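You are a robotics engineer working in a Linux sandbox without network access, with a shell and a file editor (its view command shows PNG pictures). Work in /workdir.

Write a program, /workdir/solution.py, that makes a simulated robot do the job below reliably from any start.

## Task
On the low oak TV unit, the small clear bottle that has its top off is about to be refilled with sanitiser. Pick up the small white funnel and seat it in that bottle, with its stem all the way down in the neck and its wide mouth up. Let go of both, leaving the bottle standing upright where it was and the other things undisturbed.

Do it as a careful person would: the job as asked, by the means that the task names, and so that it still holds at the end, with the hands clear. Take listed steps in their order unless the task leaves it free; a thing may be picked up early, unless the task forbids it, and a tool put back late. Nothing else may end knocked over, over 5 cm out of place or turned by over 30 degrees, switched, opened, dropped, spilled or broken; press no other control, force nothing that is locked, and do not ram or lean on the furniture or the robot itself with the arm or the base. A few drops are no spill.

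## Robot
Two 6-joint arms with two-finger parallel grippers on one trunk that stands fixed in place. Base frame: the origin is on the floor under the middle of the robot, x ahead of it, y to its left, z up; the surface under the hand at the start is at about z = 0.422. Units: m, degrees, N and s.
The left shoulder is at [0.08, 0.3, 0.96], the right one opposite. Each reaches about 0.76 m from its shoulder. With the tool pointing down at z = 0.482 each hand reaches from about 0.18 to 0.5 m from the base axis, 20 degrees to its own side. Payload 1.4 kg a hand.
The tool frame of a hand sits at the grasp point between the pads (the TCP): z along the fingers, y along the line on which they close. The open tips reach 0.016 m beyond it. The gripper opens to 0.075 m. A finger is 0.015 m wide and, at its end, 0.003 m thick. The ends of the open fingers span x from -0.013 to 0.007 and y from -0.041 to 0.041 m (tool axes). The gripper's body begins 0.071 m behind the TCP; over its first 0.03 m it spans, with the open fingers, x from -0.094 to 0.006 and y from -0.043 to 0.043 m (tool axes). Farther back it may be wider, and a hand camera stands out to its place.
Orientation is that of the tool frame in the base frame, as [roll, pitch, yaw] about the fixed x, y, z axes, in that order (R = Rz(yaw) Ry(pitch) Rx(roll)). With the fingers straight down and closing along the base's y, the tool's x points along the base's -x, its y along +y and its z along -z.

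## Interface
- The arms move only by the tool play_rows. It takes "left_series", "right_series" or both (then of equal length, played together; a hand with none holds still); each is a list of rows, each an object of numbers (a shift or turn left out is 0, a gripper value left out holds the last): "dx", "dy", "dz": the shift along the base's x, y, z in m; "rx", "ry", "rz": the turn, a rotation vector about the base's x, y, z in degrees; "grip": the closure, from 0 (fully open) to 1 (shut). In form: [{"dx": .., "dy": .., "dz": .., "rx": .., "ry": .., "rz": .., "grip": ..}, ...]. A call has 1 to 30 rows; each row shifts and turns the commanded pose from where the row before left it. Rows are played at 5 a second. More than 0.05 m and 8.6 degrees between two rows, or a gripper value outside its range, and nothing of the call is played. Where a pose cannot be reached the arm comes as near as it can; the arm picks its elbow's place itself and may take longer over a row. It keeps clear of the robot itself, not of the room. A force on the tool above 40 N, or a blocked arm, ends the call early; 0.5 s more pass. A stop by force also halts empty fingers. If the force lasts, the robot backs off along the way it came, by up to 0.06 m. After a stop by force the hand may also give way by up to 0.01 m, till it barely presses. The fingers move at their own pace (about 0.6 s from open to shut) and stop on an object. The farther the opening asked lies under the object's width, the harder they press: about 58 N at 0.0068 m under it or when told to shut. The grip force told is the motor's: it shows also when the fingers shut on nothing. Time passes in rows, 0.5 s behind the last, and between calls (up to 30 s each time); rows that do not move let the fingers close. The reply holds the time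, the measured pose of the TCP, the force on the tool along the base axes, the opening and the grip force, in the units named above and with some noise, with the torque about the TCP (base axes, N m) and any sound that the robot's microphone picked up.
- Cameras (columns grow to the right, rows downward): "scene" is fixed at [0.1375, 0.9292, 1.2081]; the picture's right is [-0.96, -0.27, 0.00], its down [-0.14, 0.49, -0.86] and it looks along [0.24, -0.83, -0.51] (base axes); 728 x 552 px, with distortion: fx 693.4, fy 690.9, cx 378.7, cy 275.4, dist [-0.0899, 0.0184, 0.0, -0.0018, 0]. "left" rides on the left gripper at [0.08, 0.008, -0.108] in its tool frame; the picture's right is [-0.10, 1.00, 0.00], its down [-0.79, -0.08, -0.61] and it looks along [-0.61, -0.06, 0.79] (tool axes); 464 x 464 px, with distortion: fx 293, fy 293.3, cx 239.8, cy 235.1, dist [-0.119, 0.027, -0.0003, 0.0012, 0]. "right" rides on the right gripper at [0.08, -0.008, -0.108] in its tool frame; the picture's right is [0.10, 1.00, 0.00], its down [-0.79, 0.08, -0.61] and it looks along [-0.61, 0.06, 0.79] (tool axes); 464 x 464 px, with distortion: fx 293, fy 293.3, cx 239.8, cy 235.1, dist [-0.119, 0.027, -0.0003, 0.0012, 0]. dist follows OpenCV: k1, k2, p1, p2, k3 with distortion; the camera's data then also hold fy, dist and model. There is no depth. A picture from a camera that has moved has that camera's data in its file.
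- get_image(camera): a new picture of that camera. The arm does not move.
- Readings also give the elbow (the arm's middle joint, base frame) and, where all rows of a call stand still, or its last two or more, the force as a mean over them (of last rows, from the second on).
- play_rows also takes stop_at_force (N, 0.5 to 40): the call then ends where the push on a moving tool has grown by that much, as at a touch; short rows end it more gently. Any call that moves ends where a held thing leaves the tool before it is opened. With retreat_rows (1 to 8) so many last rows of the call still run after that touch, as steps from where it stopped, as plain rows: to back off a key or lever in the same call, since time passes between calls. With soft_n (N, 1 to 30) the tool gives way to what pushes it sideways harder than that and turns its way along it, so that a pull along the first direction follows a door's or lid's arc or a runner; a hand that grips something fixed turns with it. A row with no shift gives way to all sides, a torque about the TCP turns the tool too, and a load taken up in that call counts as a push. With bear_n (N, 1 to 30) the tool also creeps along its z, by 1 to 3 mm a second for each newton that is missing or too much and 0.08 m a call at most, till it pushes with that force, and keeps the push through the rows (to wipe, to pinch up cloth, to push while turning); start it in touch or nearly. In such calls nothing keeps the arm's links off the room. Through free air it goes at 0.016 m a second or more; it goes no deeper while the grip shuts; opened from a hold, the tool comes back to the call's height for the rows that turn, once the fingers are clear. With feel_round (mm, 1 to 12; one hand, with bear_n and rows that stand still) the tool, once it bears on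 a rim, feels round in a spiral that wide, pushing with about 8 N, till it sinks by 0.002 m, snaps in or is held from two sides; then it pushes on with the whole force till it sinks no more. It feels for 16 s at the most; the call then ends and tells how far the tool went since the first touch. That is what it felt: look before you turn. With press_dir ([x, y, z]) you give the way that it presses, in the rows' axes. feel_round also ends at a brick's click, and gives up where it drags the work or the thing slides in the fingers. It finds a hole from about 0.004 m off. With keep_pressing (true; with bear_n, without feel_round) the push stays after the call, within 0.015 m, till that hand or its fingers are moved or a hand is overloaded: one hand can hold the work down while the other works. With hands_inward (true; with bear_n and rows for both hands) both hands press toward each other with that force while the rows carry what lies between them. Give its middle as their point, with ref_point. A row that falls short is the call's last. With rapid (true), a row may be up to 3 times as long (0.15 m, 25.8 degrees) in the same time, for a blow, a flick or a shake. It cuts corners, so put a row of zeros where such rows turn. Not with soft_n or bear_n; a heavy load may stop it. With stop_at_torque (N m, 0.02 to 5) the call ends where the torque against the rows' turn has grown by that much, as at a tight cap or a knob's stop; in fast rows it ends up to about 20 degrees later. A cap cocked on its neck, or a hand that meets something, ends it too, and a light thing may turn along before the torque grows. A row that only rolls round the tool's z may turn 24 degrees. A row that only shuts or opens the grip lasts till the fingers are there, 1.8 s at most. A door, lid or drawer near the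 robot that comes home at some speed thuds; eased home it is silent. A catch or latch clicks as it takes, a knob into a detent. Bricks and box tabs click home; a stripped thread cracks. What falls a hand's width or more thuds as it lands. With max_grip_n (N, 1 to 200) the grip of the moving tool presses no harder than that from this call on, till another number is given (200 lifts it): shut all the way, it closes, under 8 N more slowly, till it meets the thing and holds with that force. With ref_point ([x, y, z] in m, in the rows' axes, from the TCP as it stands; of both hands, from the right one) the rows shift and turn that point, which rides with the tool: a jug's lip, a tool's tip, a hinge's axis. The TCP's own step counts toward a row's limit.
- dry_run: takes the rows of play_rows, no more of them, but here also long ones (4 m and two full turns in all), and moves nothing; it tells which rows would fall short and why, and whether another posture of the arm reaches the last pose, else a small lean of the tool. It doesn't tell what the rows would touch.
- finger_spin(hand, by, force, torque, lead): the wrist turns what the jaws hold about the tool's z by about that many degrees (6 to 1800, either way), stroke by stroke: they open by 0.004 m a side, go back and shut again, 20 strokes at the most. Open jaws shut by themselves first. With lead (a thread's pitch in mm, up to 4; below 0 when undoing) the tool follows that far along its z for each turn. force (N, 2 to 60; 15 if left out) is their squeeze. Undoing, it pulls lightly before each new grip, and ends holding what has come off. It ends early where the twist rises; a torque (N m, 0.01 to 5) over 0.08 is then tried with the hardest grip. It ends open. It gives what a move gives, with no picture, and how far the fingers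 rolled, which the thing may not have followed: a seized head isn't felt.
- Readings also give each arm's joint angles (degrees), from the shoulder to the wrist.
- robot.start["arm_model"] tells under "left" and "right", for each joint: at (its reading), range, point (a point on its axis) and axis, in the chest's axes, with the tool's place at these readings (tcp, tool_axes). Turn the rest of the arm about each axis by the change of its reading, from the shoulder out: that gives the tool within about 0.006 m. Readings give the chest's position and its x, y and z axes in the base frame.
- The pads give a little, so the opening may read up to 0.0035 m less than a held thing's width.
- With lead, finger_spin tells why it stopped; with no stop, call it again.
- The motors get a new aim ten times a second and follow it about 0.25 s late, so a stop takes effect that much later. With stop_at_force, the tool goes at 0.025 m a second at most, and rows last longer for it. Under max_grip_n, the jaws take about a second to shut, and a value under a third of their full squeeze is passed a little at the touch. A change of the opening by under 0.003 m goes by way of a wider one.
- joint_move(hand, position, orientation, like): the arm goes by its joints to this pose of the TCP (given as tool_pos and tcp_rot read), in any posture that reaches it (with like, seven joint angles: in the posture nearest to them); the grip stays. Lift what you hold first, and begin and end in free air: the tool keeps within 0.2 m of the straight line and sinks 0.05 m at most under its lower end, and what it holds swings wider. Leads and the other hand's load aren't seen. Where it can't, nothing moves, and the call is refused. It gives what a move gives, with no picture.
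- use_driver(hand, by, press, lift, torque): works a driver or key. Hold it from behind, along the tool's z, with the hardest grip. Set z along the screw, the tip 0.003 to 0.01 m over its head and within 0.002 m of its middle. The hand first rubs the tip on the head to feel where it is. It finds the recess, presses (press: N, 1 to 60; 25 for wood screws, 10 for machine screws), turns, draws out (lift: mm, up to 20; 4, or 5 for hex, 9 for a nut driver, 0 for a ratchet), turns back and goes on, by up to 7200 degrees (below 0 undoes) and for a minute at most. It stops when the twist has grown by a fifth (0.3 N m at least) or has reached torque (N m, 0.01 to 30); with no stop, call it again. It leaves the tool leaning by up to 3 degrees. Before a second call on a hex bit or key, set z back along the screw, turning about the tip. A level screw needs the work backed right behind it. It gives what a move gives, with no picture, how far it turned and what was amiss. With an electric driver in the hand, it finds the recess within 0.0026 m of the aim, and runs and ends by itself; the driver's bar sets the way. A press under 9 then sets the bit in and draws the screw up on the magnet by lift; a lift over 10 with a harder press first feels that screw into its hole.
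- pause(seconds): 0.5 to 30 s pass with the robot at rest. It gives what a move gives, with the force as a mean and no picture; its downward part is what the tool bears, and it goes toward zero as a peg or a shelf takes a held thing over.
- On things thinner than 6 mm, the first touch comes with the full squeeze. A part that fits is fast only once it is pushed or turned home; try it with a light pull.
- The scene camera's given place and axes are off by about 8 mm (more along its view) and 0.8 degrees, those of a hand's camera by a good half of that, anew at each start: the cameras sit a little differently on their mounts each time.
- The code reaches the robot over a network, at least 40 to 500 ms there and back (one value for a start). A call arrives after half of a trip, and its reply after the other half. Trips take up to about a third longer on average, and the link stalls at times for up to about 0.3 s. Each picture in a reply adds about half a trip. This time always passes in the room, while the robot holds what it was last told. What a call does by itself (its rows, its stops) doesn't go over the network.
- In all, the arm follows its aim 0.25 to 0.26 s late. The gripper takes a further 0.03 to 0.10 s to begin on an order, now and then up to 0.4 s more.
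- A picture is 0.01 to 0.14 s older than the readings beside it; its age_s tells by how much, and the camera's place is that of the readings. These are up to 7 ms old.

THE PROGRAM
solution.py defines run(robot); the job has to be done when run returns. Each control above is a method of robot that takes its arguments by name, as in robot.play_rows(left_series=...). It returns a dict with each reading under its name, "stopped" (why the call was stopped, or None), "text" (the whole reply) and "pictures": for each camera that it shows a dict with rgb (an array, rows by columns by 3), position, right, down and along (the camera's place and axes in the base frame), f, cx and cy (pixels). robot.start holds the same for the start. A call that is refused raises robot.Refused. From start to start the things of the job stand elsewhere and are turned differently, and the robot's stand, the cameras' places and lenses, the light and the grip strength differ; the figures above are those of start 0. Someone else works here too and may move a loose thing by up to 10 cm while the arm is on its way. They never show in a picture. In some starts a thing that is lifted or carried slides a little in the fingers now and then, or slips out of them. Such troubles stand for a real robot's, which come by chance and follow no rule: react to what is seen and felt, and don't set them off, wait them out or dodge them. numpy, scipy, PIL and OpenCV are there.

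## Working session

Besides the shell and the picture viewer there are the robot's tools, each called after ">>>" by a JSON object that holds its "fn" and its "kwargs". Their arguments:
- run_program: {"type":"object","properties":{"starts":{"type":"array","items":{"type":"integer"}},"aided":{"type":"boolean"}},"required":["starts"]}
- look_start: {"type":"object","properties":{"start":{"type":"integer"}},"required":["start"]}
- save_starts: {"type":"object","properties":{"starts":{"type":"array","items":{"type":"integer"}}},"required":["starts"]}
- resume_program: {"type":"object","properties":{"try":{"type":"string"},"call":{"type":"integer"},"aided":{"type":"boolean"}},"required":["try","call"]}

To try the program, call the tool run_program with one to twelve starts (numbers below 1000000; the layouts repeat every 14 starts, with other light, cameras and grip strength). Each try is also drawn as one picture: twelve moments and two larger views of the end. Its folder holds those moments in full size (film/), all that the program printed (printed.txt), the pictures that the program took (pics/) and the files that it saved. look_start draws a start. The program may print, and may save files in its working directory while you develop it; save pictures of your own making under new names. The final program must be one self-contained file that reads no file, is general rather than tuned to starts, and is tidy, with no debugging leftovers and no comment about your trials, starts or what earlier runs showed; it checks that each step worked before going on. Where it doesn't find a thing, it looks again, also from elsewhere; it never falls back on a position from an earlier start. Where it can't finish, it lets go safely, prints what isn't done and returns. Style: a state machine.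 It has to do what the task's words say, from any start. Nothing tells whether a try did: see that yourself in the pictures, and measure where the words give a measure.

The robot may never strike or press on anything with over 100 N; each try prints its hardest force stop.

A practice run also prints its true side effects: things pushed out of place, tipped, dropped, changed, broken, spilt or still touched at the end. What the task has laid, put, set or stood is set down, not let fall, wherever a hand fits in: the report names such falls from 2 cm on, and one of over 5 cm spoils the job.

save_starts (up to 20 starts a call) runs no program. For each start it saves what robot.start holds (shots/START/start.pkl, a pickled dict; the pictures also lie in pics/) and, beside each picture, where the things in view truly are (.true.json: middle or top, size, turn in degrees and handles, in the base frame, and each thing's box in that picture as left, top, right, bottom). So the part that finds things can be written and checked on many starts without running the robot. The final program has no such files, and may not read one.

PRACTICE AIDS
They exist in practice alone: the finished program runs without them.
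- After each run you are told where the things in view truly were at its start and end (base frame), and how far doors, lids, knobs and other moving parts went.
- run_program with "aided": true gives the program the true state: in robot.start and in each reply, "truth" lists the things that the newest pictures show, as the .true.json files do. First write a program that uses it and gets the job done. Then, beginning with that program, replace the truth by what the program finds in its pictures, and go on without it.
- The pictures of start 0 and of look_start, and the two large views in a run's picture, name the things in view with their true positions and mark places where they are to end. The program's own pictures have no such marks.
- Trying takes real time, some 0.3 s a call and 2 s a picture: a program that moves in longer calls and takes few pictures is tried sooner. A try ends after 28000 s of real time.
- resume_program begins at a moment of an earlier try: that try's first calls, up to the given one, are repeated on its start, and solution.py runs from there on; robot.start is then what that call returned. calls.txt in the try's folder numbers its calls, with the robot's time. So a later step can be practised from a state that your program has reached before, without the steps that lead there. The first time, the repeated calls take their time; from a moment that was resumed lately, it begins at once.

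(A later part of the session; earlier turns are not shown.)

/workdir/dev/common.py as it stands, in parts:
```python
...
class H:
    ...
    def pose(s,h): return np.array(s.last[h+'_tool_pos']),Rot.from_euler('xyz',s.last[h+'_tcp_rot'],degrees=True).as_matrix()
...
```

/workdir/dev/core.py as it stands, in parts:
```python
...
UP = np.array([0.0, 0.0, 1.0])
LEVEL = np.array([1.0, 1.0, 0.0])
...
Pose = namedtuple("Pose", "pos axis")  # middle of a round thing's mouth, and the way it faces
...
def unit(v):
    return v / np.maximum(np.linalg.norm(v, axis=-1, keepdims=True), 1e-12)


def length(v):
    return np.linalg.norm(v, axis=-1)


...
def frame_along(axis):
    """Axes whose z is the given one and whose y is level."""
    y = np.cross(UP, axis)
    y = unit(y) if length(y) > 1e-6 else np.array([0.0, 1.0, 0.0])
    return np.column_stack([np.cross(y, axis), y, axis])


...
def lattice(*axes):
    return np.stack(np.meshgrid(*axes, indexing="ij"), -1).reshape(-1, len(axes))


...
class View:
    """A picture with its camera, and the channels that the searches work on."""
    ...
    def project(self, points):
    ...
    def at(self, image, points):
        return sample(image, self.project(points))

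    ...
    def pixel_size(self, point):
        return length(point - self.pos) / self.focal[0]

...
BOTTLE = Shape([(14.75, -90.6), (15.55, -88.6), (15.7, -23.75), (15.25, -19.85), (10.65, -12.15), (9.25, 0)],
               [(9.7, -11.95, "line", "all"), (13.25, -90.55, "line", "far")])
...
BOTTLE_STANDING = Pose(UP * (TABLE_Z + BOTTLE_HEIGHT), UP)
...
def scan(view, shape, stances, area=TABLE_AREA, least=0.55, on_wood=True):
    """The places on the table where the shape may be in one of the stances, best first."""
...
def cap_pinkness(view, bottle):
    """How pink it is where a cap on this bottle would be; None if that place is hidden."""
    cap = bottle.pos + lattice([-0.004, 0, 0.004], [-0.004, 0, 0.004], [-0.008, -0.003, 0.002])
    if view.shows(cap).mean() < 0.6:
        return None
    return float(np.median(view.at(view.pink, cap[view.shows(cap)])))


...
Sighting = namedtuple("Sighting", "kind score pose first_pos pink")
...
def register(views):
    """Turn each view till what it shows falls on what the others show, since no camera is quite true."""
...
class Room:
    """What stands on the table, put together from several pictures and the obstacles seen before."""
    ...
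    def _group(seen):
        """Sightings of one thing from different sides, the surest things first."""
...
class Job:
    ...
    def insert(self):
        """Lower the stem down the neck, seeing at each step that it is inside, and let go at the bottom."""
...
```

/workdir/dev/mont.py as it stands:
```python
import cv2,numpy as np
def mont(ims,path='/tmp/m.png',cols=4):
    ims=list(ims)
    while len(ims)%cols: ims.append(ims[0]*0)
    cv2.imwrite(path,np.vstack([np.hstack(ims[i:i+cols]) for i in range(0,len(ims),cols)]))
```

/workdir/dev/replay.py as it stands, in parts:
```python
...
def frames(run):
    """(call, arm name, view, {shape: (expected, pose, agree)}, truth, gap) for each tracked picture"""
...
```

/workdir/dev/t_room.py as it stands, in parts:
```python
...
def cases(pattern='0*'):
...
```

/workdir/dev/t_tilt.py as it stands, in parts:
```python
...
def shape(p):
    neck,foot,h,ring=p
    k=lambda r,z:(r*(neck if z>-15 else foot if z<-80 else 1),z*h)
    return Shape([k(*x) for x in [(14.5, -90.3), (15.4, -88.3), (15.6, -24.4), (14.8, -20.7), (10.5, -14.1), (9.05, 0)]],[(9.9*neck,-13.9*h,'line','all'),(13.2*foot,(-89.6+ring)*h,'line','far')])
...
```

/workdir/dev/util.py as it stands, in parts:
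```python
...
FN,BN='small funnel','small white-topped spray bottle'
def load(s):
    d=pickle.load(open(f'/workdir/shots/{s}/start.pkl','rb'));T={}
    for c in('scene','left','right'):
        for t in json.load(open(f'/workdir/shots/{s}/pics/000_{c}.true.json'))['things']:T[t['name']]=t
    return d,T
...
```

```bash
cd /workdir; for r in 059_start2046 057_start2036 057_start2037; do echo "#### $r"; awk '/^== /{name=$2} {print name": "$0}' runs/$r/trace.txt | grep -B14 -E "^(recover|put_back): == " | grep -v "follow\|route" | cut -c1-190 | tail -n 34; done
```

```text
#### 059_start2046
approach: == approach call 13 t=22 left [311.8 330.0 801.9] gap 74.9 held None
approach:   #15 find_near F 0.94 [528.7 109.4 459.8][-0.5 2.3] d[4.1 3.9 -9.7]  TF[530, 112, 445] t0 TB[621, -85] t0
reach: == reach call 15 t=57 left [494.1 119.1 549.6] gap 74.9 held None
reach:   cost total 16.2 rest 16.1
reach:   plan ('left', 'A', '[-3.2 0.0 2.6]', '[-61.6 0.0 -78.8]', 38, '[477.5 22.8 469.5][0.0 0.0]')
reach:   #19 track F 0.95 [527.9 112.7 459.0][0.2 0.3] d[0.1 -0.2 -0.2]  TF[530, 112, 445] t0 TB[621, -85] t0
reach:   #21 track F 0.22 [524.3 99.8 480.2][2.8 -0.0] d[-3.9 -13.3 21.2]  TF[491, 32, 435] t67 TB[621, -85] t0
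recover: == recover call 21 t=74 left [509.6 123.1 504.8] gap 61.0 held None
--
carry:   #104 track B 0.77 [564.1 5.6 502.6][1.7 -2.8] d[-2.5 0.5 -1.2]  TF[536, 8, 602] t2 TB[621, -85] t0
align: == align call 104 t=298 left [530.2 30.1 620.4] gap 3.7 held [3.4 -20.1 12.5]<yaw -134 tilt 142>
align:   #106 track F 0.85 [565.2 -0.5 580.8][0.2 -0.1] d[0.3 -0.1 -0.1]  TF[560, 1, 564] t1 TB[621, -85] t0
align:   #106 track B 0.71 [566.1 -2.5 504.5][-0.1 -0.3] d[-1.5 -2.3 -0.6]  TF[560, 1, 564] t1 TB[621, -85] t0
align:   neck depth -29.1 miss [-1.4 2.1 29.1] tilt 0.4
align:   #108 track F 0.85 [574.4 -7.1 578.0][-2.1 2.1] d[-0.4 0.3 0.6]  TF[572, -6, 562] t3 TB[621, -85] t0
align:   #108 track B 0.72 [574.3 -9.7 505.2][6.1 -3.3] d[8.2 -7.2 0.7]  TF[572, -6, 562] t3 TB[621, -85] t0
align:   neck depth -25.6 miss [1.4 0.9 25.7] tilt 9.8
align:   #110 track F 0.91 [587.5 -16.8 577.8][3.6 -2.2] d[0.7 -0.1 -0.2]  TF[582, -13, 561] t5 TB[621, -85] t0
align:   #110 track B 0.74 [579.8 -14.4 505.8][9.6 -6.3] d[5.5 -4.7 0.6]  TF[582, -13, 561] t5 TB[621, -85] t0
align:   neck depth -25.2 miss [4.4 -0.5 25.0] tilt 7.4
recover: == recover call 110 t=310 left [576.4 4.2 582.0] gap 3.7 held [2.7 -20.4 12.6]<yaw -135 tilt 144>
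--
carry: == carry call 161 t=444 right [475.3 18.8 481.2] gap 46.5 held [-4.9 -0.1 4.0]<yaw -179 tilt 138>
carry:   #163 track F 0.92 [529.4 -8.9 615.0][0.2 0.3] d[0.4 -0.0 -0.1]  TF[527, -5, 598] t1 TB[621, -85] t0
carry:   #163 find_near B 0.73 [557.8 -9.5 506.3][-1.2 0.7] d[-4.2 -1.6 -6.7]  TF[527, -5, 598] t1 TB[621, -85] t0
carry:   #163 track B 0.71 [557.7 -9.5 506.3][-1.2 0.7] d[-0.0 -0.0 0.0]  TF[527, -5, 598] t1 TB[621, -85] t0
carry:   #163 track B 0.74 [622.6 45.0 504.8][0.3 0.9] d[-1.5 -0.4 -0.6]  TF[527, -5, 598] t1 TB[621, -85] t0
carry:   #163 track B 0.72 [557.7 -9.5 506.3][-1.2 0.8] d[-2.1 -0.2 -3.2]  TF[527, -5, 598] t1 TB[621, -85] t0
carry:   #165 track F 0.91 [538.8 -10.3 584.7][-0.2 -0.1] d[0.2 -0.0 -0.0]  TF[536, -6, 568] t1 TB[621, -85] t0
carry:   #165 find_near B 0.74 [560.6 -8.1 505.5][1.0 0.8] d[-1.4 -0.2 -7.5]  TF[536, -6, 568] t1 TB[621, -85] t0
carry:   #165 track B 0.74 [560.6 -8.1 505.5][1.0 0.8] d[-0.0 -0.0 -0.0]  TF[536, -6, 568] t1 TB[621, -85] t0
carry:   #165 track B 0.74 [560.6 -8.1 505.5][1.0 0.8] d[1.7 0.2 -1.1]  TF[536, -6, 568] t1 TB[621, -85] t0
carry:   #165 track B 0.66 [558.9 -8.3 506.5][-1.1 0.6] d[-10.6 -1.1 -9.6]  TF[536, -6, 568] t1 TB[621, -85] t0
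put_back: == put_back call 165 t=458 right [531.8 -10.2 584.5] gap 46.5 held [-5.3 -0.1 4.6]<yaw -179 tilt 138>
#### 057_start2036
grip:   #29 track F 0.94 [472.2 60.8 463.7][0.4 -0.2] d[-0.3 -0.1 0.3]  TF[473, 64, 445] t0 TB[414, -107] t0
grip:   grip miss [-0.5 -0.3 -1.9]
grip:   shut gap 0.0466
grip:   #36 track F 0.93 [471.7 59.4 482.6][0.8 -0.7] d[0.4 0.1 -0.2]  TF[471, 64, 464] t0 TB[414, -107] t0
carry: == carry call 36 t=86 left [468.8 61.3 480.7] gap 46.6 held [-3.8 -0.0 1.1]<yaw -179 tilt 134>
carry:   #38 track F 0.66 [416.8 -92.3 613.6][-9.2 -13.8] d[-4.8 -15.5 -3.0]  TF[423, -70, 599] t5 TB[414, -107] t0
carry:   #38 find_near B 0.87 [412.3 -109.4 508.2][-0.2 -2.5] d[-1.4 0.1 -4.8]  TF[423, -70, 599] t5 TB[414, -107] t0
carry:   #38 track B 0.87 [412.3 -109.4 508.2][-0.2 -2.5] d[0.0 0.0 0.0]  TF[423, -70, 599] t5 TB[414, -107] t0
align: == align call 38 t=92 left [422.5 -73.5 614.6] gap 46.0 held [-12.9 -1.1 14.8]<yaw -173 tilt 118>
recover: == recover call 38 t=92 left [422.5 -73.5 614.6] gap 46.0 held [-12.9 -1.1 14.8]<yaw -173 tilt 118>
choose: == choose call 39 t=100 left [422.2 -73.2 614.4] gap 46.0 held [-12.9 -1.1 14.8]<yaw -173 tilt 118>
choose:   cost total 16.1 rest 14.6
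choose:   plan ('left', 'A', '[-12.9 -1.1 14.8]', '[-87.6 -11.1 -46.9]', 62, '[492.1 45.9 444.2]<yaw 90 tilt 67>')
carry: == carry call 39 t=100 left [422.2 -73.2 614.4] gap 46.0 held [-12.9 -1.1 14.8]<yaw -173 tilt 118>
carry:   #42 track F 0.82 [464.9 45.9 540.4]<yaw 101 tilt 53> d[-8.5 -6.3 14.4]  TF[468, 31, 532] t56 TB[414, -107] t0
set_down: == set_down call 42 t=116 left [464.8 41.5 540.1] gap 46.0 held [-4.3 0.1 -0.8]<yaw -174 tilt 135>
put_back: == put_back call 43 t=118 left [465.4 41.5 540.1] gap 46.0 held [-4.3 0.1 -0.8]<yaw -174 tilt 135>
#### 057_start2037
reach:   #38 track F 0.79 [604.0 190.0 462.7][-0.2 -0.5] d[0.8 -0.8 0.7]  TF[602, 188, 445] t0 TB[499, 15] t0
grip: == grip call 38 t=138 left [598.0 191.2 461.1] gap 60.7 held None
grip:   grip miss [-2.2 -0.3 0.6]
grip:   shut gap 0.0464
grip:   #45 track F 0.85 [602.2 191.0 480.1][0.6 0.3] d[-0.4 0.5 0.2]  TF[599, 189, 462] t1 TB[499, 15] t0
carry: == carry call 45 t=152 left [596.6 191.7 478.4] gap 46.4 held [-5.2 0.1 2.8]<yaw -179 tilt 134>
carry:   #47 track F 0.93 [452.3 29.8 619.1][-8.9 -8.1] d[-8.3 2.5 2.4]  TF[456, 36, 602] t13 TB[499, 15] t0
carry:   #47 find_near B 0.88 [495.2 12.4 505.6][2.3 -0.3] d[2.1 -3.7 -7.4]  TF[456, 36, 602] t13 TB[499, 15] t0
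carry:   #47 track B 0.88 [495.1 12.4 505.6][2.3 -0.3] d[-0.0 0.0 0.0]  TF[456, 36, 602] t13 TB[499, 15] t0
align: == align call 47 t=158 left [455.3 29.0 614.9] gap 43.5 held [-0.9 -0.3 -5.1]<yaw -163 tilt 139>
recover: == recover call 47 t=158 left [455.3 29.0 614.9] gap 43.5 held [-0.9 -0.3 -5.1]<yaw -163 tilt 139>
```

```bash
cd /workdir; grep -E "^  room|^== (survey|carry)|^  plan" runs/059_start2046/trace.txt | cut -c1-250; sed -n '/^== carry call 10/,/^== align/p' runs/059_start2046/trace.txt | cut -c1-170 | head -20; cat dev/pics.py | head -30; cat dev/v_room.py; cat dev/t_room.py; cat dev/replay.py
```

```text
== survey call 0 t=0 left [322.9 532.5 768.4] gap 74.9 held None
  room F [524.6 105.5 469.5][0.0 0.0] B [617.4 -90.3 513.0][0.0 0.0] ['[622.5 52.1 546.0]', '[560.2 -7.5 546.0]', '[401.4 -165.4 622.0]', '[401.4 -165.4 672.0]'] (-44, np.float64(0.592))  TF[530, 112, 445] t0 TB[621, -85] t0
  plan ('left', 'A', '[-3.2 0.0 2.6]', '[-61.6 0.0 -78.8]', 38, '[474.3 15.4 469.5][0.0 0.0]')
  plan ('left', 'A', '[-3.2 0.0 2.6]', '[-61.6 0.0 -78.8]', 38, '[477.5 22.8 469.5][0.0 0.0]')
== survey call 25 t=83 left [484.4 137.2 581.0] gap 75.2 held None
  room F [511.0 11.2 444.2]<yaw -24 tilt 67> B [618.4 -96.8 513.0][0.0 0.0] ['[621.5 46.2 546.0]', '[560.1 -13.0 546.0]', '[402.0 -174.2 622.0]', '[402.0 -174.2 672.0]'] (-46, np.float64(0.592))  TF[491, 32, 435] t67 TB[621, -85] t0
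  plan ('left', 'A', '[-1.4 0.0 8.4]', '[-91.4 0.0 40.7]', 114, '[444.4 15.5 444.2]<yaw -120 tilt 67>')
  plan ('left', 'A', '[-1.4 0.0 8.4]', '[-91.4 0.0 40.7]', 114, '[445.2 26.5 444.2]<yaw -120 tilt 67>')
== carry call 55 t=171 left [503.4 26.3 457.7] gap 46.3 held [-2.1 -0.2 7.6]<yaw 179 tilt 66>
== survey call 67 t=198 left [455.5 68.2 513.4] gap 75.1 held None
  room F [452.0 31.6 444.2]<yaw -135 tilt 67> B [566.0 -3.2 513.0][0.0 0.0] ['[629.5 54.8 546.0]', '[403.6 -164.6 622.0]', '[403.6 -164.6 672.0]', '[624.7 -88.9 546.0]'] (-46, np.float64(0.588))  TF[460, 49, 435] t67 TB[621, -85] t0
  plan ('left', 'B', '[4.4 -21.4 14.1]', '[-54.9 -45.4 -70.2]', 38, '[566.0 -3.2 538.5][0.0 0.0]')
  plan ('left', 'B', '[2.8 -21.4 15.1]', '[-41.8 -45.4 -78.7]', 28, '[565.5 -0.2 538.5][0.0 0.0]')
== carry call 102 t=286 left [447.2 44.7 478.9] gap 3.7 held [3.5 -20.0 11.8]<yaw -133 tilt 144>
  plan ('left', 'B', '[2.7 -20.4 12.6]', '[-42.1 -41.7 -80.5]', 28, '[481.7 18.3 469.5][0.0 0.0]')
== carry call 113 t=318 left [555.3 13.4 666.4] gap 3.7 held [2.7 -20.4 12.6]<yaw -135 tilt 144>
== survey call 124 t=358 left [457.0 65.8 537.9] gap 74.7 held None
  room F [486.9 18.5 469.5][0.0 0.0] B [567.9 -6.7 513.0][0.0 0.0] ['[630.3 53.5 546.0]', '[406.2 -167.0 622.0]', '[406.2 -167.0 672.0]', '[630.7 -90.1 546.0]'] (-46, np.float64(0.592))  TF[482, 22, 445] t0 TB[621, -85] t0
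  plan ('right', 'A', '[-3.2 0.0 2.6]', '[-66.9 0.0 -74.3]', 42, '[567.9 -6.7 538.5][0.0 0.0]')
  plan ('right', 'A', '[-3.2 0.0 2.6]', '[-66.9 0.0 -74.3]', 42, '[561.9 -7.9 538.5][0.0 0.0]')
== carry call 161 t=444 right [475.3 18.8 481.2] gap 46.5 held [-4.9 -0.1 4.0]<yaw -179 tilt 138>
== survey call 172 t=479 right [444.7 12.9 534.5] gap 75.0 held None
  room F [482.6 21.9 469.5][0.0 0.0] B [625.9 -82.9 513.0][0.0 0.0] ['[627.0 61.4 546.0]', '[563.2 -0.6 546.0]', '[404.9 -163.1 622.0]', '[404.9 -163.1 672.0]'] (-44, np.float64(0.592))  TF[481, 21, 445] t0 TB[621, -85] t0
  plan ('right', 'B', '[2.8 -21.4 15.1]', '[-41.8 -45.4 -78.7]', 28, '[625.9 -82.9 538.5][0.0 0.0]')
  plan ('right', 'B', '[2.8 -21.4 15.1]', '[-41.8 -45.4 -78.7]', 28, '[623.7 -90.9 538.5][0.0 0.0]')
== carry call 207 t=565 right [456.6 26.8 484.8] gap 3.6 held [3.7 -20.6 12.7]<yaw -134 tilt 145>
== carry call 102 t=286 left [447.2 44.7 478.9] gap 3.7 held [3.5 -20.0 11.8]<yaw -133 tilt 144>
  route tried 5 clear True possible True score 35
  follow move [83.1 -14.8 142.6] miss [-0.1 0.1 -1.5] jm [-0.1 0.2 0.1 -0.4 0.3 -0.1] lag [0.3 -1.0 -0.4 -0.0 -0.6 -0.3]
  #104 track F 0.82 [541.0 8.9 617.7][0.9 -0.3] d[0.5 -0.2 -0.4]  TF[536, 8, 602] t2 TB[621, -85] t0
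  #104 find_near B 0.65 [566.6 5.1 503.8][3.8 -3.2] d[1.2 5.3 -9.2]  TF[536, 8, 602] t2 TB[621, -85] t0
  #104 track B 0.77 [564.1 5.6 502.6][1.7 -2.8] d[-2.5 0.5 -1.2]  TF[536, 8, 602] t2 TB[621, -85] t0
== align call 104 t=298 left [530.2 30.1 620.4] gap 3.7 held [3.4 -20.1 12.5]<yaw -134 tilt 142>
import sys,cv2,numpy as np,glob
run=sys.argv[1]; ims=[]
for n in sys.argv[2:]:
    f=glob.glob(f'/workdir/data/{run}/{int(n):03d}_*.png')[0]; im=cv2.imread(f)
    if 'scene' not in f: im=im[::-1,::-1]
    im=cv2.resize((255*(im/255)**.7).astype(np.uint8),(400,400)); cv2.putText(im,n,(5,20),0,.7,(0,255,255),2); ims.append(im)
while len(ims)%4: ims.append(ims[0]*0)
cv2.imwrite('/tmp/m.png',np.vstack([np.hstack(ims[i:i+4]) for i in range(0,len(ims),4)]))
import sys; sys.path.insert(0,'/workdir/dev')
from t_room import *
for run,n,views,T,S in cases(sys.argv[1]):
    if n!=int(sys.argv[2]): continue
    core.sightings=lambda v:[Sighting(k,s,Pose(*p),p[0],cap_pinkness(v,Pose(*p))) for k,s,p,j in S[views.index(v)]]
    ims=[]; ax=[v.axes for v in views]; r=Room(views)
    for i,v in enumerate(views):
        fix=v.axes@ax[i].T; v.axes=ax[i]
        print('view',i,'fix',Rotation.from_matrix(fix).as_rotvec(degrees=True))
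        im=v.rgb.astype(np.uint8)[...,::-1].copy()
        for s in core.sightings(v):
            if s.score>.66 or s.kind!='funnel': print('   ',s.kind[0],round(s.score,2),turned_with(v,s.pose.pos,fix)[:2]*1000,s.pose.axis if s.kind=='funnel' else s.pink and round(s.pink,3))
            cv2.circle(im,tuple(int(x) for x in v.project(s.pose.pos)),4,{'funnel':(0,255,0),'bottle':(255,0,0),'pump':(0,0,255)}[s.kind],1)
        ims.append(cv2.resize(im[::-1,::-1] if im.shape[1]<500 else im,(480,480)))
    ims+=[0*ims[0]]*(-len(ims)%3)
    cv2.imwrite('/tmp/o.png',np.vstack([np.hstack(ims[i:i+3]) for i in range(0,len(ims),3)]))
    print([p.top*1000 for p in r.posts]); print({k:t['centre'] for k,t in T.items() if 'bottle' in k or 'funnel' in k})
import sys; sys.path.insert(0,'/workdir/dev')
from replay import *
import copy
def cases(pattern='0*'):
    for d in sorted(glob.glob('/workdir/data/'+pattern)):
        run=os.path.basename(d); cache=f'/workdir/cache/{run}_surveys.pkl'
        if not os.path.exists(cache):
            out=[]
            try:
                L=runlog(run)
                for n,views in surveys(run):
                    T={}
                    for c in range(n-12 if n>12 else 0,n):
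                        for t in L['log'][c][2].get('truth',[]): T[t['name']]=t
                    out.append((n,T,[[(s.kind,s.score,tuple(s.pose),i) for s in sightings(v)] for i,v in enumerate(views)]))
            except Exception as e: print(run,'skip',repr(e)[:60])
            pickle.dump(out,open(cache,'wb'))
        out=pickle.load(open(cache,'rb'))
        if out:
            for (n,views),(n2,T,S) in zip(surveys(run),out): yield run,n,views,T,S
if __name__=='__main__':
    os.makedirs('/workdir/cache',exist_ok=True)
    for run,n,views,T,S in cases(*sys.argv[1:]):
        core.sightings=lambda v:[Sighting(k,s,Pose(*p),p[0],cap_pinkness(v,Pose(*p))) for k,s,p,j in S[views.index(v)]]
        r=Room(views); core.sightings=sightings
        e=lambda p,name:'None' if p is None else (np.round((p.pos-(p.axis*.024 if name==FN else 0)-T[name]['centre'])[:2]*1000) if name in T else '?')
        print(run,n,'F',e(r.funnel,FN),r.funnel and round(r.funnel.axis[2],1),T.get(FN,{}).get('tilt'),'B',e(r.bottle,BN),'posts',len(r.posts),r.wall and (round(np.degrees(np.arctan2(r.wall[0][1],r.wall[0][0]))),round(float(r.wall[1]),3)))
from util import *
import core
core.trace=lambda *a,**k:None
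class Fake: pass
def frames(run):
    """(call, arm name, view, {shape: (expected, pose, agree)}, truth, gap) for each tracked picture"""
    cache=f'/tmp/frames_{run}.pkl'
    L=runlog(run)
    if os.path.exists(cache): rows=pickle.load(open(cache,'rb'))
    else:
        r=Fake(); r.start=dict(L['start']); r.start['pictures']={c:dict(p,rgb=np.zeros((8,8,3),np.uint8)) for c,p in L['start']['pictures'].items()}
        arms={n:Arm(r,n) for n in('left','right')}; rows=[]
        for n,(name,k,rep) in enumerate(L['log'],1):
            if name=='play_rows':
                arms['left' if 'left_series' in k else 'right'].read(rep)
            elif k['camera']!='scene':
                a=arms[k['camera']]; p,T=picture(run,n,L); r.get_image=lambda camera:{'pictures':{camera:p}}
                v=a.look(); fs=[f for f in L['fits'] if f[0]==n and f[1] in('track','find_near')]
                if fs: rows.append((n,a.name,np.packbits(v.free>.5),fs,a.gap))
        pickle.dump(rows,open(cache,'wb'))
    for n,name,free,fs,gap in rows:
        p,T=picture(run,n,L); v=View(p); v.free=np.unpackbits(free).reshape(v.free.shape).astype(np.float32); v.pos,v.axes=fs[0][3],fs[0][4]
        yield n,name,v,{f[2]:(Pose(*f[7]),f[5] and Pose(*f[5]),f[6]) for f in fs},T,gap
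def show(v,shape,pose,size=480,half=None,hidden_by=None,extra=()):
    P,O,K=shape.edges(pose,v.pos,.0012); keep=v.shows(P)
    if hidden_by is not None: keep&=~FUNNEL.covers(hidden_by,v.pos,P,margin=.0015)
    off=np.arange(-2,2.01,.5); st,sc=strengths(v,P,O,K,off); m,h=peaks(st,off,1.5); ok=(np.abs(m)<.8)&(h>3)
    uv=v.project(P); c=(uv.min(0)+uv.max(0))/2; half=half or np.abs(uv-c).max()*1.2; k=-size/2/half
    M=np.array([[k,0,size/2-k*c[0]],[0,k,size/2-k*c[1]]])
    im=cv2.warpAffine(v.rgb.astype(np.uint8)[...,::-1].copy(),M,(size,size),flags=cv2.INTER_CUBIC)
    for u,o,kk in zip((uv-c)*k+size/2,ok,keep): cv2.circle(im,tuple(int(x*16) for x in u),20,(255,0,0) if not kk else (0,255,0) if o else (0,0,255),-1,cv2.LINE_AA,4)
    return im
def surveys(run):
    """(call, views) for each survey"""
    L=runlog(run)
    for f in L['fits']:
        if f[1]!='room': continue
        n=f[0]; calls=[i for i in range(1,n+1) if L['log'][i-1][0]=='get_image'][-len(f[3]):]
        views=[]
        for c,(pos,axes,free) in zip(calls,f[3]):
            p,T=picture(run,c,L); v=View(p); v.pos,v.axes=pos,axes; v.free=np.unpackbits(free)[:v.free.size].reshape(v.free.shape).astype(np.float32); v.raw=View(p); views.append(v)
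        yield n,views
```

```bash
cd /workdir/dev; python3 - <<'E' 2>&1 | tail -40
from t_room import *
import core
for run,n,views,T,S in cases('059_start2046'):
    print('survey',n)
    core.sightings=lambda v:[Sighting(k,s,Pose(*p),p[0],cap_pinkness(v,Pose(*p))) for k,s,p,j in S[views.index(v)]]
    for g in Room._group(register(views)):
        if g[0].kind=='bottle': print('  ',(g[0].pose.pos[:2]*1000).round(),[(round(s.score,2),s.pink and round(s.pink,3)) for s in g])
E
python3 pics.py 059_start2046 104 106 108 110 163 165 $(ls ../data/059_start2046 | grep -E "^(11[0-9]|12[0-9]|13[0-9])_" | cut -c1-3 | tail -6); ls ../data/059_start2046 | tr '\n' ' ' | cut -c1-900
```

```text
survey 13
   [609. -94.] [(np.float64(0.93), 0.01), (np.float64(0.92), None), (np.float64(0.83), 0.011)]
   [612.  49.] [(np.float64(0.87), 0.056), (np.float64(0.84), 0.056), (np.float64(0.83), 0.06), (np.float64(0.6), 0.059)]
   [550.  -9.] [(np.float64(0.88), 0.015), (np.float64(0.85), 0.019), (np.float64(0.82), 0.051)]
   [640.  24.] [(np.float64(0.65), 0.038), (np.float64(0.56), 0.036)]
survey 36
   [622. -95.] [(np.float64(0.94), 0.012), (np.float64(0.85), 0.012), (np.float64(0.85), None), (np.float64(0.56), 0.0)]
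   [621.  54.] [(np.float64(0.86), 0.059), (np.float64(0.85), None), (np.float64(0.84), 0.057), (np.float64(0.61), 0.061)]
   [563.  -9.] [(np.float64(0.87), 0.017), (np.float64(0.85), 0.019), (np.float64(0.82), 0.056)]
   [654.  25.] [(np.float64(0.68), 0.038), (np.float64(0.61), 0.035)]
survey 78
   [630.  60.] [(np.float64(0.84), 0.057), (np.float64(0.83), None), (np.float64(0.8), 0.056), (np.float64(0.62), 0.06)]
   [568.  -1.] [(np.float64(0.86), 0.024), (np.float64(0.84), 0.02), (np.float64(0.82), 0.049)]
   [622. -88.] [(np.float64(0.94), 0.013), (np.float64(0.83), 0.011), (np.float64(0.58), None)]
survey 135
   [630.  57.] [(np.float64(0.87), 0.054), (np.float64(0.81), None), (np.float64(0.81), 0.059), (np.float64(0.61), 0.06)]
   [568.  -8.] [(np.float64(0.84), 0.015), (np.float64(0.84), 0.023), (np.float64(0.83), 0.042)]
   [629. -88.] [(np.float64(0.94), 0.015), (np.float64(0.83), 0.015)]
survey 183
   [627. -83.] [(np.float64(0.93), None), (np.float64(0.92), 0.015), (np.float64(0.84), 0.012)]
   [624.  62.] [(np.float64(0.88), 0.056), (np.float64(0.82), None), (np.float64(0.81), 0.061), (np.float64(0.6), 0.06)]
   [563.   0.] [(np.float64(0.88), 0.023), (np.float64(0.85), 0.027), (np.float64(0.82), 0.056)]
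000_left.json 000_left.png 000_right.json 000_right.png 000_scene.json 000_scene.png 003_left.json 003_left.png 007_right.json 007_right.png 010_left.json 010_left.png 014_right.json 014_right.png 016_scene.json 016_scene.png 019_left.json 019_left.png 024_left.json 024_left.png 027_left.json 027_left.png 035_left.json 035_left.png 037_right.json 037_right.png 040_left.json 040_left.png 044_right.json 044_right.png 046_scene.json 046_scene.png 049_left.json 049_left.png 054_left.json 054_left.png 056_left.json 056_left.png 059_left.json 059_left.png 061_left.json 061_left.png 069_left.json 069_left.png 073_left.json 073_left.png 075_left.json 075_left.png 078_left.json 078_left.png 086_left.json 086_left.png 088_right.json 088_right.png 090_left.json 090_left.png 094_right.json 094_right.png 096_scene.json 096_scene.png 099_left.json 099_left.png 103_left.json 103_left.png 105_left.json Traceback (most recent call last):
  File "/workdir/dev/pics.py", line 4, in <module>
    f=glob.glob(f'/workdir/data/{run}/{int(n):03d}_*.png')[0]; im=cv2.imread(f)
      ~~~~~~~~~~~~~~~~~~~~~~~~~~~~~~~~~~~~~~~~~~~~~~~~~~~~^^^
IndexError: list index out of range
```

View /tmp/m.png

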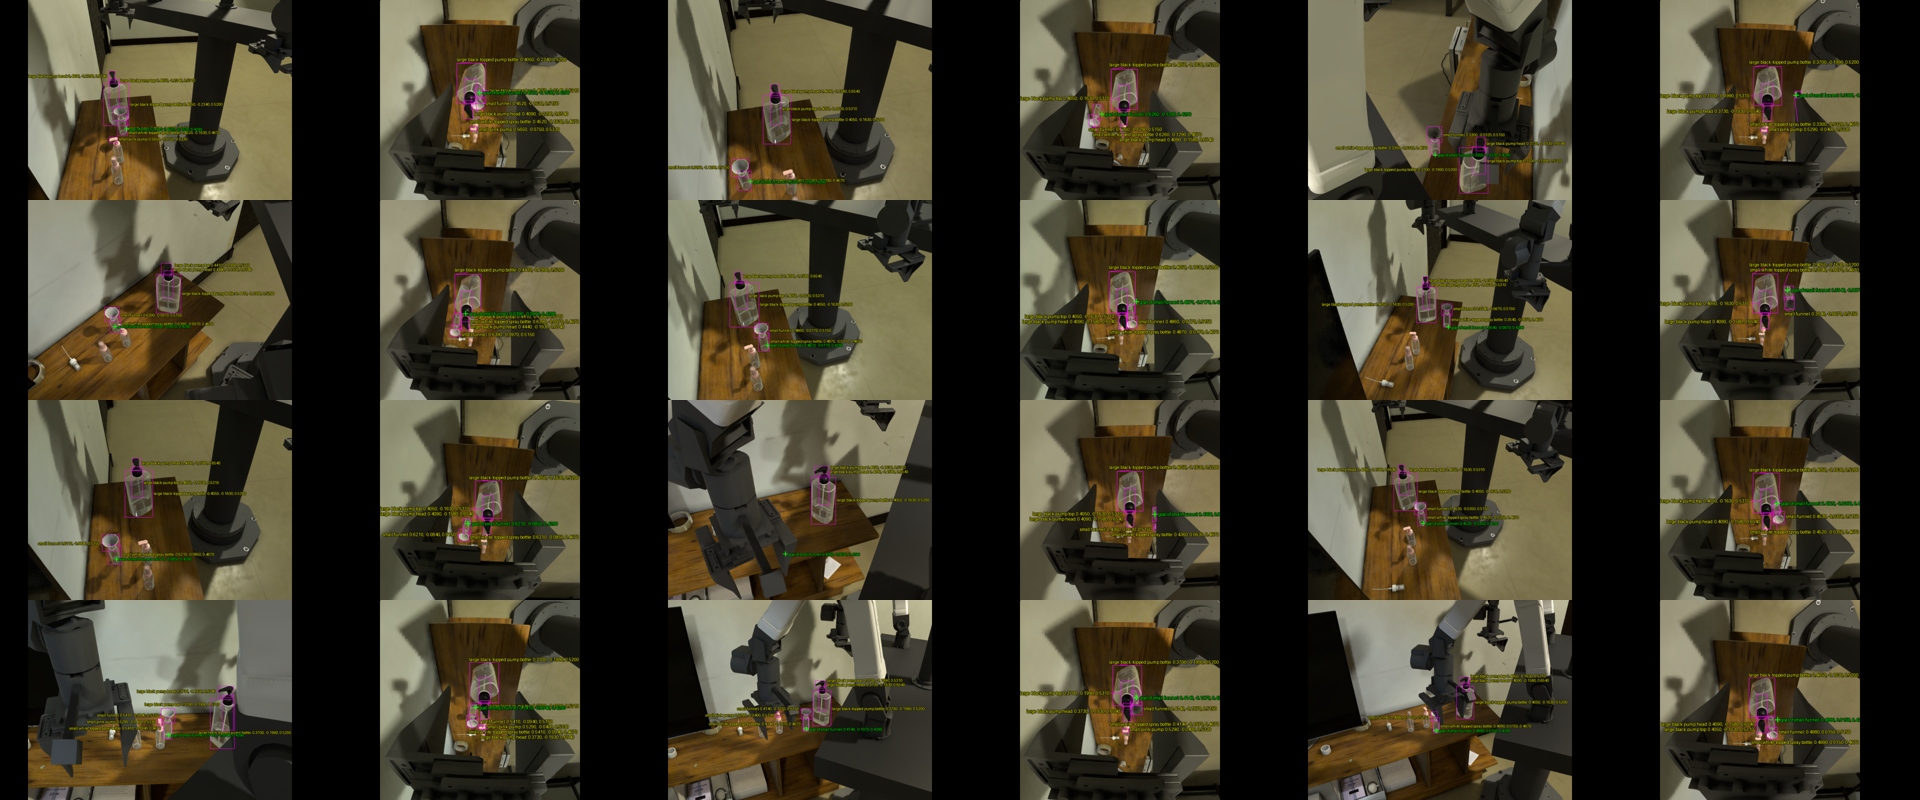

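```bash
cd /workdir/dev; cat > t_pink.py <<'E'
from t_room import *
import core
def crop(v,pose,size=200,half=.075):
    c=v.project(pose.pos-UP*.02); h=half/v.pixel_size(pose.pos); k=size/2/h*(-1 if v.rgb.shape[1]<500 else 1)
    M=np.array([[k,0,size/2-k*c[0]],[0,k,size/2-k*c[1]]])
    im=cv2.warpAffine(v.rgb.astype(np.uint8)[...,::-1].copy(),M,(size,size),flags=cv2.INTER_CUBIC)
    for z in(-.008,.002): cv2.circle(im,tuple(int(x) for x in (v.project(pose.pos+UP*z)-c)*k+size/2),1,(0,255,0),-1)
    return im
if __name__=='__main__':
  rows=[]
  for run,n,views,T,S in cases(sys.argv[1]):
    if n!=int(sys.argv[2]): continue
    for v,ss in zip(views,S):
        ims=[]
        for k,s,p,j in ss:
            if k=='bottle' and s>.75:
                im=crop(v,Pose(*p)); pk=cap_pinkness(v,Pose(*p)); cv2.putText(im,'%.2f %s'%(s,pk and round(pk,3)),(2,14),0,.5,(0,255,255),1); ims.append(im)
        rows.append(np.hstack((ims+[np.zeros((200,200,3),np.uint8)]*3)[:3]))
  rows+=[0*rows[0]]*(len(rows)%2)
  cv2.imwrite('/tmp/m.png',np.hstack([np.vstack(rows[:len(rows)//2]),np.vstack(rows[len(rows)//2:])]))
E
python3 t_pink.py 059_start2046 78; cp /tmp/m.png /tmp/m1.png; python3 - <<'E'
import sys; sys.path.insert(0,'/workdir/dev')
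from t_pink import *
ims=[]
for n,name,v,F,T,gap in frames('059_start2046'):
    if n in(104,106,108,110,163,165,209,211):
        for sh,(e,p,a) in F.items():
            if sh=='B' and p: 
                p=Pose(np.array([.564,.0,.503]),UP) if n==163 else p
                im=crop(v,p,300,.09); cv2.putText(im,'%d %s'%(n,cap_pinkness(v,p) and round(cap_pinkness(v,p),3)),(2,14),0,.5,(0,255,255),1); ims.append(im)
ims+=[0*ims[0]]*(-len(ims)%4)
cv2.imwrite('/tmp/m.png',np.vstack([cv2.imread('/tmp/m1.png')]+[np.hstack(ims[i:i+4]) for i in range(0,len(ims),4)]))
E
```

```text
Traceback (most recent call last):
  File "<stdin>", line 4, in <module>
  File "/workdir/dev/replay.py", line 16, in frames
    elif k['camera']!='scene':
         ~^^^^^^^^^^
KeyError: 'camera'
```

View /tmp/m.png

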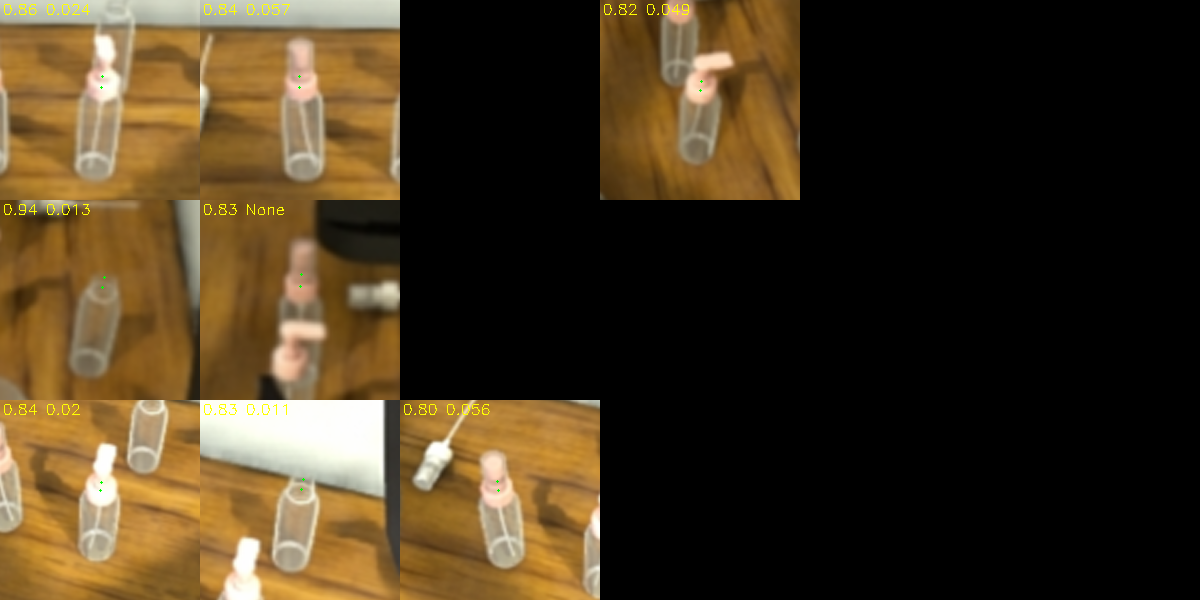

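```bash
cd /workdir/dev; cat util.py | head -50; ls ../data | wc -l; ls ../data | cut -c1-3 | uniq -c | tr '\n' ' '; cat ../data/059_start2046/003_left.json | head -c 600; ls ../shots | wc -l
```

```text
import sys,pickle,json,time;sys.path.insert(0,'/workdir/dev')
from core import *
from mont import mont
np.set_printoptions(precision=1,suppress=True,linewidth=220)
FN,BN='small funnel','small white-topped spray bottle'
def load(s):
    d=pickle.load(open(f'/workdir/shots/{s}/start.pkl','rb'));T={}
    for c in('scene','left','right'):
        for t in json.load(open(f'/workdir/shots/{s}/pics/000_{c}.true.json'))['things']:T[t['name']]=t
    return d,T
def draw(view,items,size=450,half=None,flip=False,gamma=.7):
    UV=[]
    for shape,pose in items:
        P,N,K=shape.edges(pose,view.pos,.0025);UV.append((view.project(P),K))
    a=np.vstack([u for u,k in UV]);c=(a.min(0)+a.max(0))/2
    half=half or np.abs(a-c).max()*1.25;k=size/2/half*(-1 if flip else 1)
    M=np.array([[k,0,size/2-k*c[0]],[0,k,size/2-k*c[1]]])
    im=cv2.warpAffine((255*(view.rgb/255)**gamma).astype(np.uint8)[...,::-1].copy(),M,(size,size),flags=cv2.INTER_CUBIC)
    for uv,K in UV:
        for u,kk in zip((uv-c)*k+size/2,K): cv2.circle(im,tuple(int(x*16) for x in u),16,(0,255,0) if kk=='outline' else (0,0,255),-1,cv2.LINE_AA,4)
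    return im
import glob,os
def runlog(run):
    return pickle.load(open(f'/workdir/runs/{run}/log.pkl','rb'))
def picture(run,n,L=None):
    L=L or runlog(run); name,k,r=L['log'][n-1]; c=k['camera']; p=dict(r['pictures'][c])
    fs=glob.glob(f'/workdir/data/{run}/*.png') or glob.glob(f'/workdir/runs/{run}/pics/*.png')
    fs=sorted(fs,key=lambda f:int(os.path.basename(f).split('_')[0]))
    total=sum(x[0]=='get_image' for x in L['log']); i=sum(x[0]=='get_image' for x in L['log'][:n-1])
    f=fs[len(fs)-total+i]; assert f.endswith(c+'.png'),f
    p['rgb']=cv2.imread(f)[...,::-1].copy()
    return p,{t['name']:t for t in r.get('truth',[])}
def fitview(run,n,L=None):
    L=L or runlog(run); p,T=picture(run,n,L); v=View(p); fs=[f for f in L['fits'] if f[0]==n]
    if fs: v.pos,v.axes=fs[-1][3],fs[-1][4]
    return v,{f[2]:Pose(*f[5]) for f in fs if f[5]},T
def crop(v,point,k=4,size=480,gamma=.8,flip=True):
    c=v.project(point); k=-k if flip else k
    M=np.array([[k,0,size/2-k*c[0]],[0,k,size/2-k*c[1]]])
    return cv2.warpAffine((255*(v.rgb/255)**gamma).astype(np.uint8)[...,::-1].copy(),M,(size,size),flags=cv2.INTER_CUBIC)
244
      6 006       1 007       6 008       6 009       8 010       8 011       1 012       1 013       4 014       8 015       1 016       1 017       1 018       1 019       4 020      10 021       2 022       2 023       2 024       8 025      10 026      12 027      12 028       1 029       1 030       1 031       1 033       1 034       1 035      12 036      10 037      12 038       1 039       1 040       1 041       1 042       1 043       1 044       1 045      12 046       1 047       2 048       1 049       1 050      12 051      12 052       1 053       1 054       1 055       1 056      12 057      12 058      12 059       1 pro {"position":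 [0.2489, 0.381, 0.9066], "right": [0.6503, 0.7596, 0.0043], "down": [0.5933, -0.5113, 0.6217], "along": [0.4746, -0.4018, -0.7832], "f": 293.0, "cx": 239.8, "cy": 235.1, "fy": 293.3, "dist": [-0.119, 0.027, -0.0003, 0.0012, 0], "model": "radial", "age_s": 0.019}14
```

```bash
cd /workdir/dev; cat > t_cap.py <<'E'
from replay import *
import re
def truth(s):
    d,T=load(s%14); p=np.array(T['large black-topped pump bottle']['centre'])
    return {'open':np.array(T[BN]['centre']),'lotion':p+[.156,.162,0],'spray':p+[.218,.22,0]}
TR={s:truth(s) for s in range(14)}
def view_of(f):
    p=json.load(open(f[:-4]+'.json')); p['rgb']=cv2.imread(f)[...,::-1].copy(); v=View(p)
    if 'scene' not in f:
        v.free[:,:]=0; v.free[2:-2,2:-2]=1
    return v
def one(run):
    s=int(run.split('start')[1]); out=[]
    fs=[f for f in sorted(glob.glob(f'/workdir/data/{run}/*.png')) if not os.path.basename(f).startswith('000') and os.path.exists(f[:-4]+'.json')]
    for f in fs[:5]:
        v=view_of(f)
        for sc,pose in scan(v,BOTTLE,[BOTTLE_STANDING])[:5]:
            d={k:length((pose.pos-t)*LEVEL) for k,t in TR[s%14].items()}; k=min(d,key=d.get)
            if d[k]<.035 and sc>.7: out.append((run,f,k,sc,tuple(pose),d[k]))
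    return out
if __name__=='__main__':
    from multiprocessing import Pool
    runs=[os.path.basename(d) for d in sorted(glob.glob('/workdir/data/0[2-5]*_start*'))]
    runs=[r for r in runs if len(glob.glob(f'/workdir/data/{r[:3]}_*'))>2]
    res=sum(Pool(2).map(one,runs),[]); pickle.dump(res,open('/workdir/cache/cap.pkl','wb')); print(len(runs),len(res))
E
time OMP_NUM_THREADS=1 python3 t_cap.py
```

```text
162 1490
real	3m36.403s
user	6m21.952s
sys	0m3.786s
```

```bash
cd /workdir/dev; cat > t_cap2.py <<'E'
from t_cap import *
def feats(v,b):
    cap=b.pos+lattice([-0.004,0,0.004],[-0.004,0,0.004],[-0.008,-0.003,0.002])
    side=frame_along(unit(b.pos-v.pos))[:,1]
    beside=b.pos+np.array([s*.019*side+UP*z for s in(-1,1) for z in(-.004,.002,.008)])
    body=b.pos+np.array([s*side+UP*z for s in(-.007,.007) for z in(-.03,-.04,-.05,-.06)])
    m=lambda im,P:np.median(v.at(im,P),axis=0)
    return dict(pink=m(v.pink,cap),rgb=m(v.rgb,cap),beside=v.at(v.rgb,beside),body=m(v.rgb,body),pale=m(v.pale,cap),bpale=m(v.pale,body),spale=v.at(v.pale,beside),swood=v.at(v.wood,beside).mean(),red=v.wood_red,pn=m(v.paleness,cap))
if __name__=='__main__':
    res=pickle.load(open('/workdir/cache/cap.pkl','rb')); out=[]; last=None
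    for run,f,k,sc,pose,d in res:
        if f!=last: v=view_of(f); last=f
        out.append((run,f,k,sc,pose,feats(v,Pose(*pose))))
    pickle.dump(out,open('/workdir/cache/cap2.pkl','wb'))
E
python3 t_cap2.py; python3 - <<'E'
import pickle,numpy as np,cv2
R=pickle.load(open('/workdir/cache/cap2.pkl','rb'))
col={'open':(0,160,0),'lotion':(0,0,255),'spray':(255,0,0)}
def plot(fx,fy,xr,yr,name):
    im=np.full((450,450,3),255,np.uint8)
    for r in R:
        x,y=fx(r[5]),fy(r[5]); cv2.circle(im,(int(np.clip((x-xr[0])/(xr[1]-xr[0]),0,1)*440+5),int(445-np.clip((y-yr[0])/(yr[1]-yr[0]),0,1)*440)),2,col[r[2]],-1)
    for t in np.linspace(0,1,6): cv2.putText(im,'%.2f'%(xr[0]+t*(xr[1]-xr[0])),(int(t*410),448),0,.35,(0,0,0)); cv2.putText(im,'%.1f'%(yr[0]+t*(yr[1]-yr[0])),(0,int(438-t*425)),0,.35,(0,0,0))
    cv2.putText(im,name,(60,15),0,.5,(0,0,0)); return im
P=lambda f:f['pink']
cv2.imwrite('/tmp/m.png',np.hstack([plot(P,lambda f:f['rgb'][0],(-.02,.08),(0,260),'red'),plot(P,lambda f:(f['pale']-np.median(f['spale']))/f['red'],(-.02,.08),(-1,2),'pale-beside'),plot(P,lambda f:(f['rgb'][0]-np.median(f['beside'][:,0]))/f['rgb'][0],(-.02,.08),(-1,1),'red-beside')]))
E
```

```text
(no output)
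```

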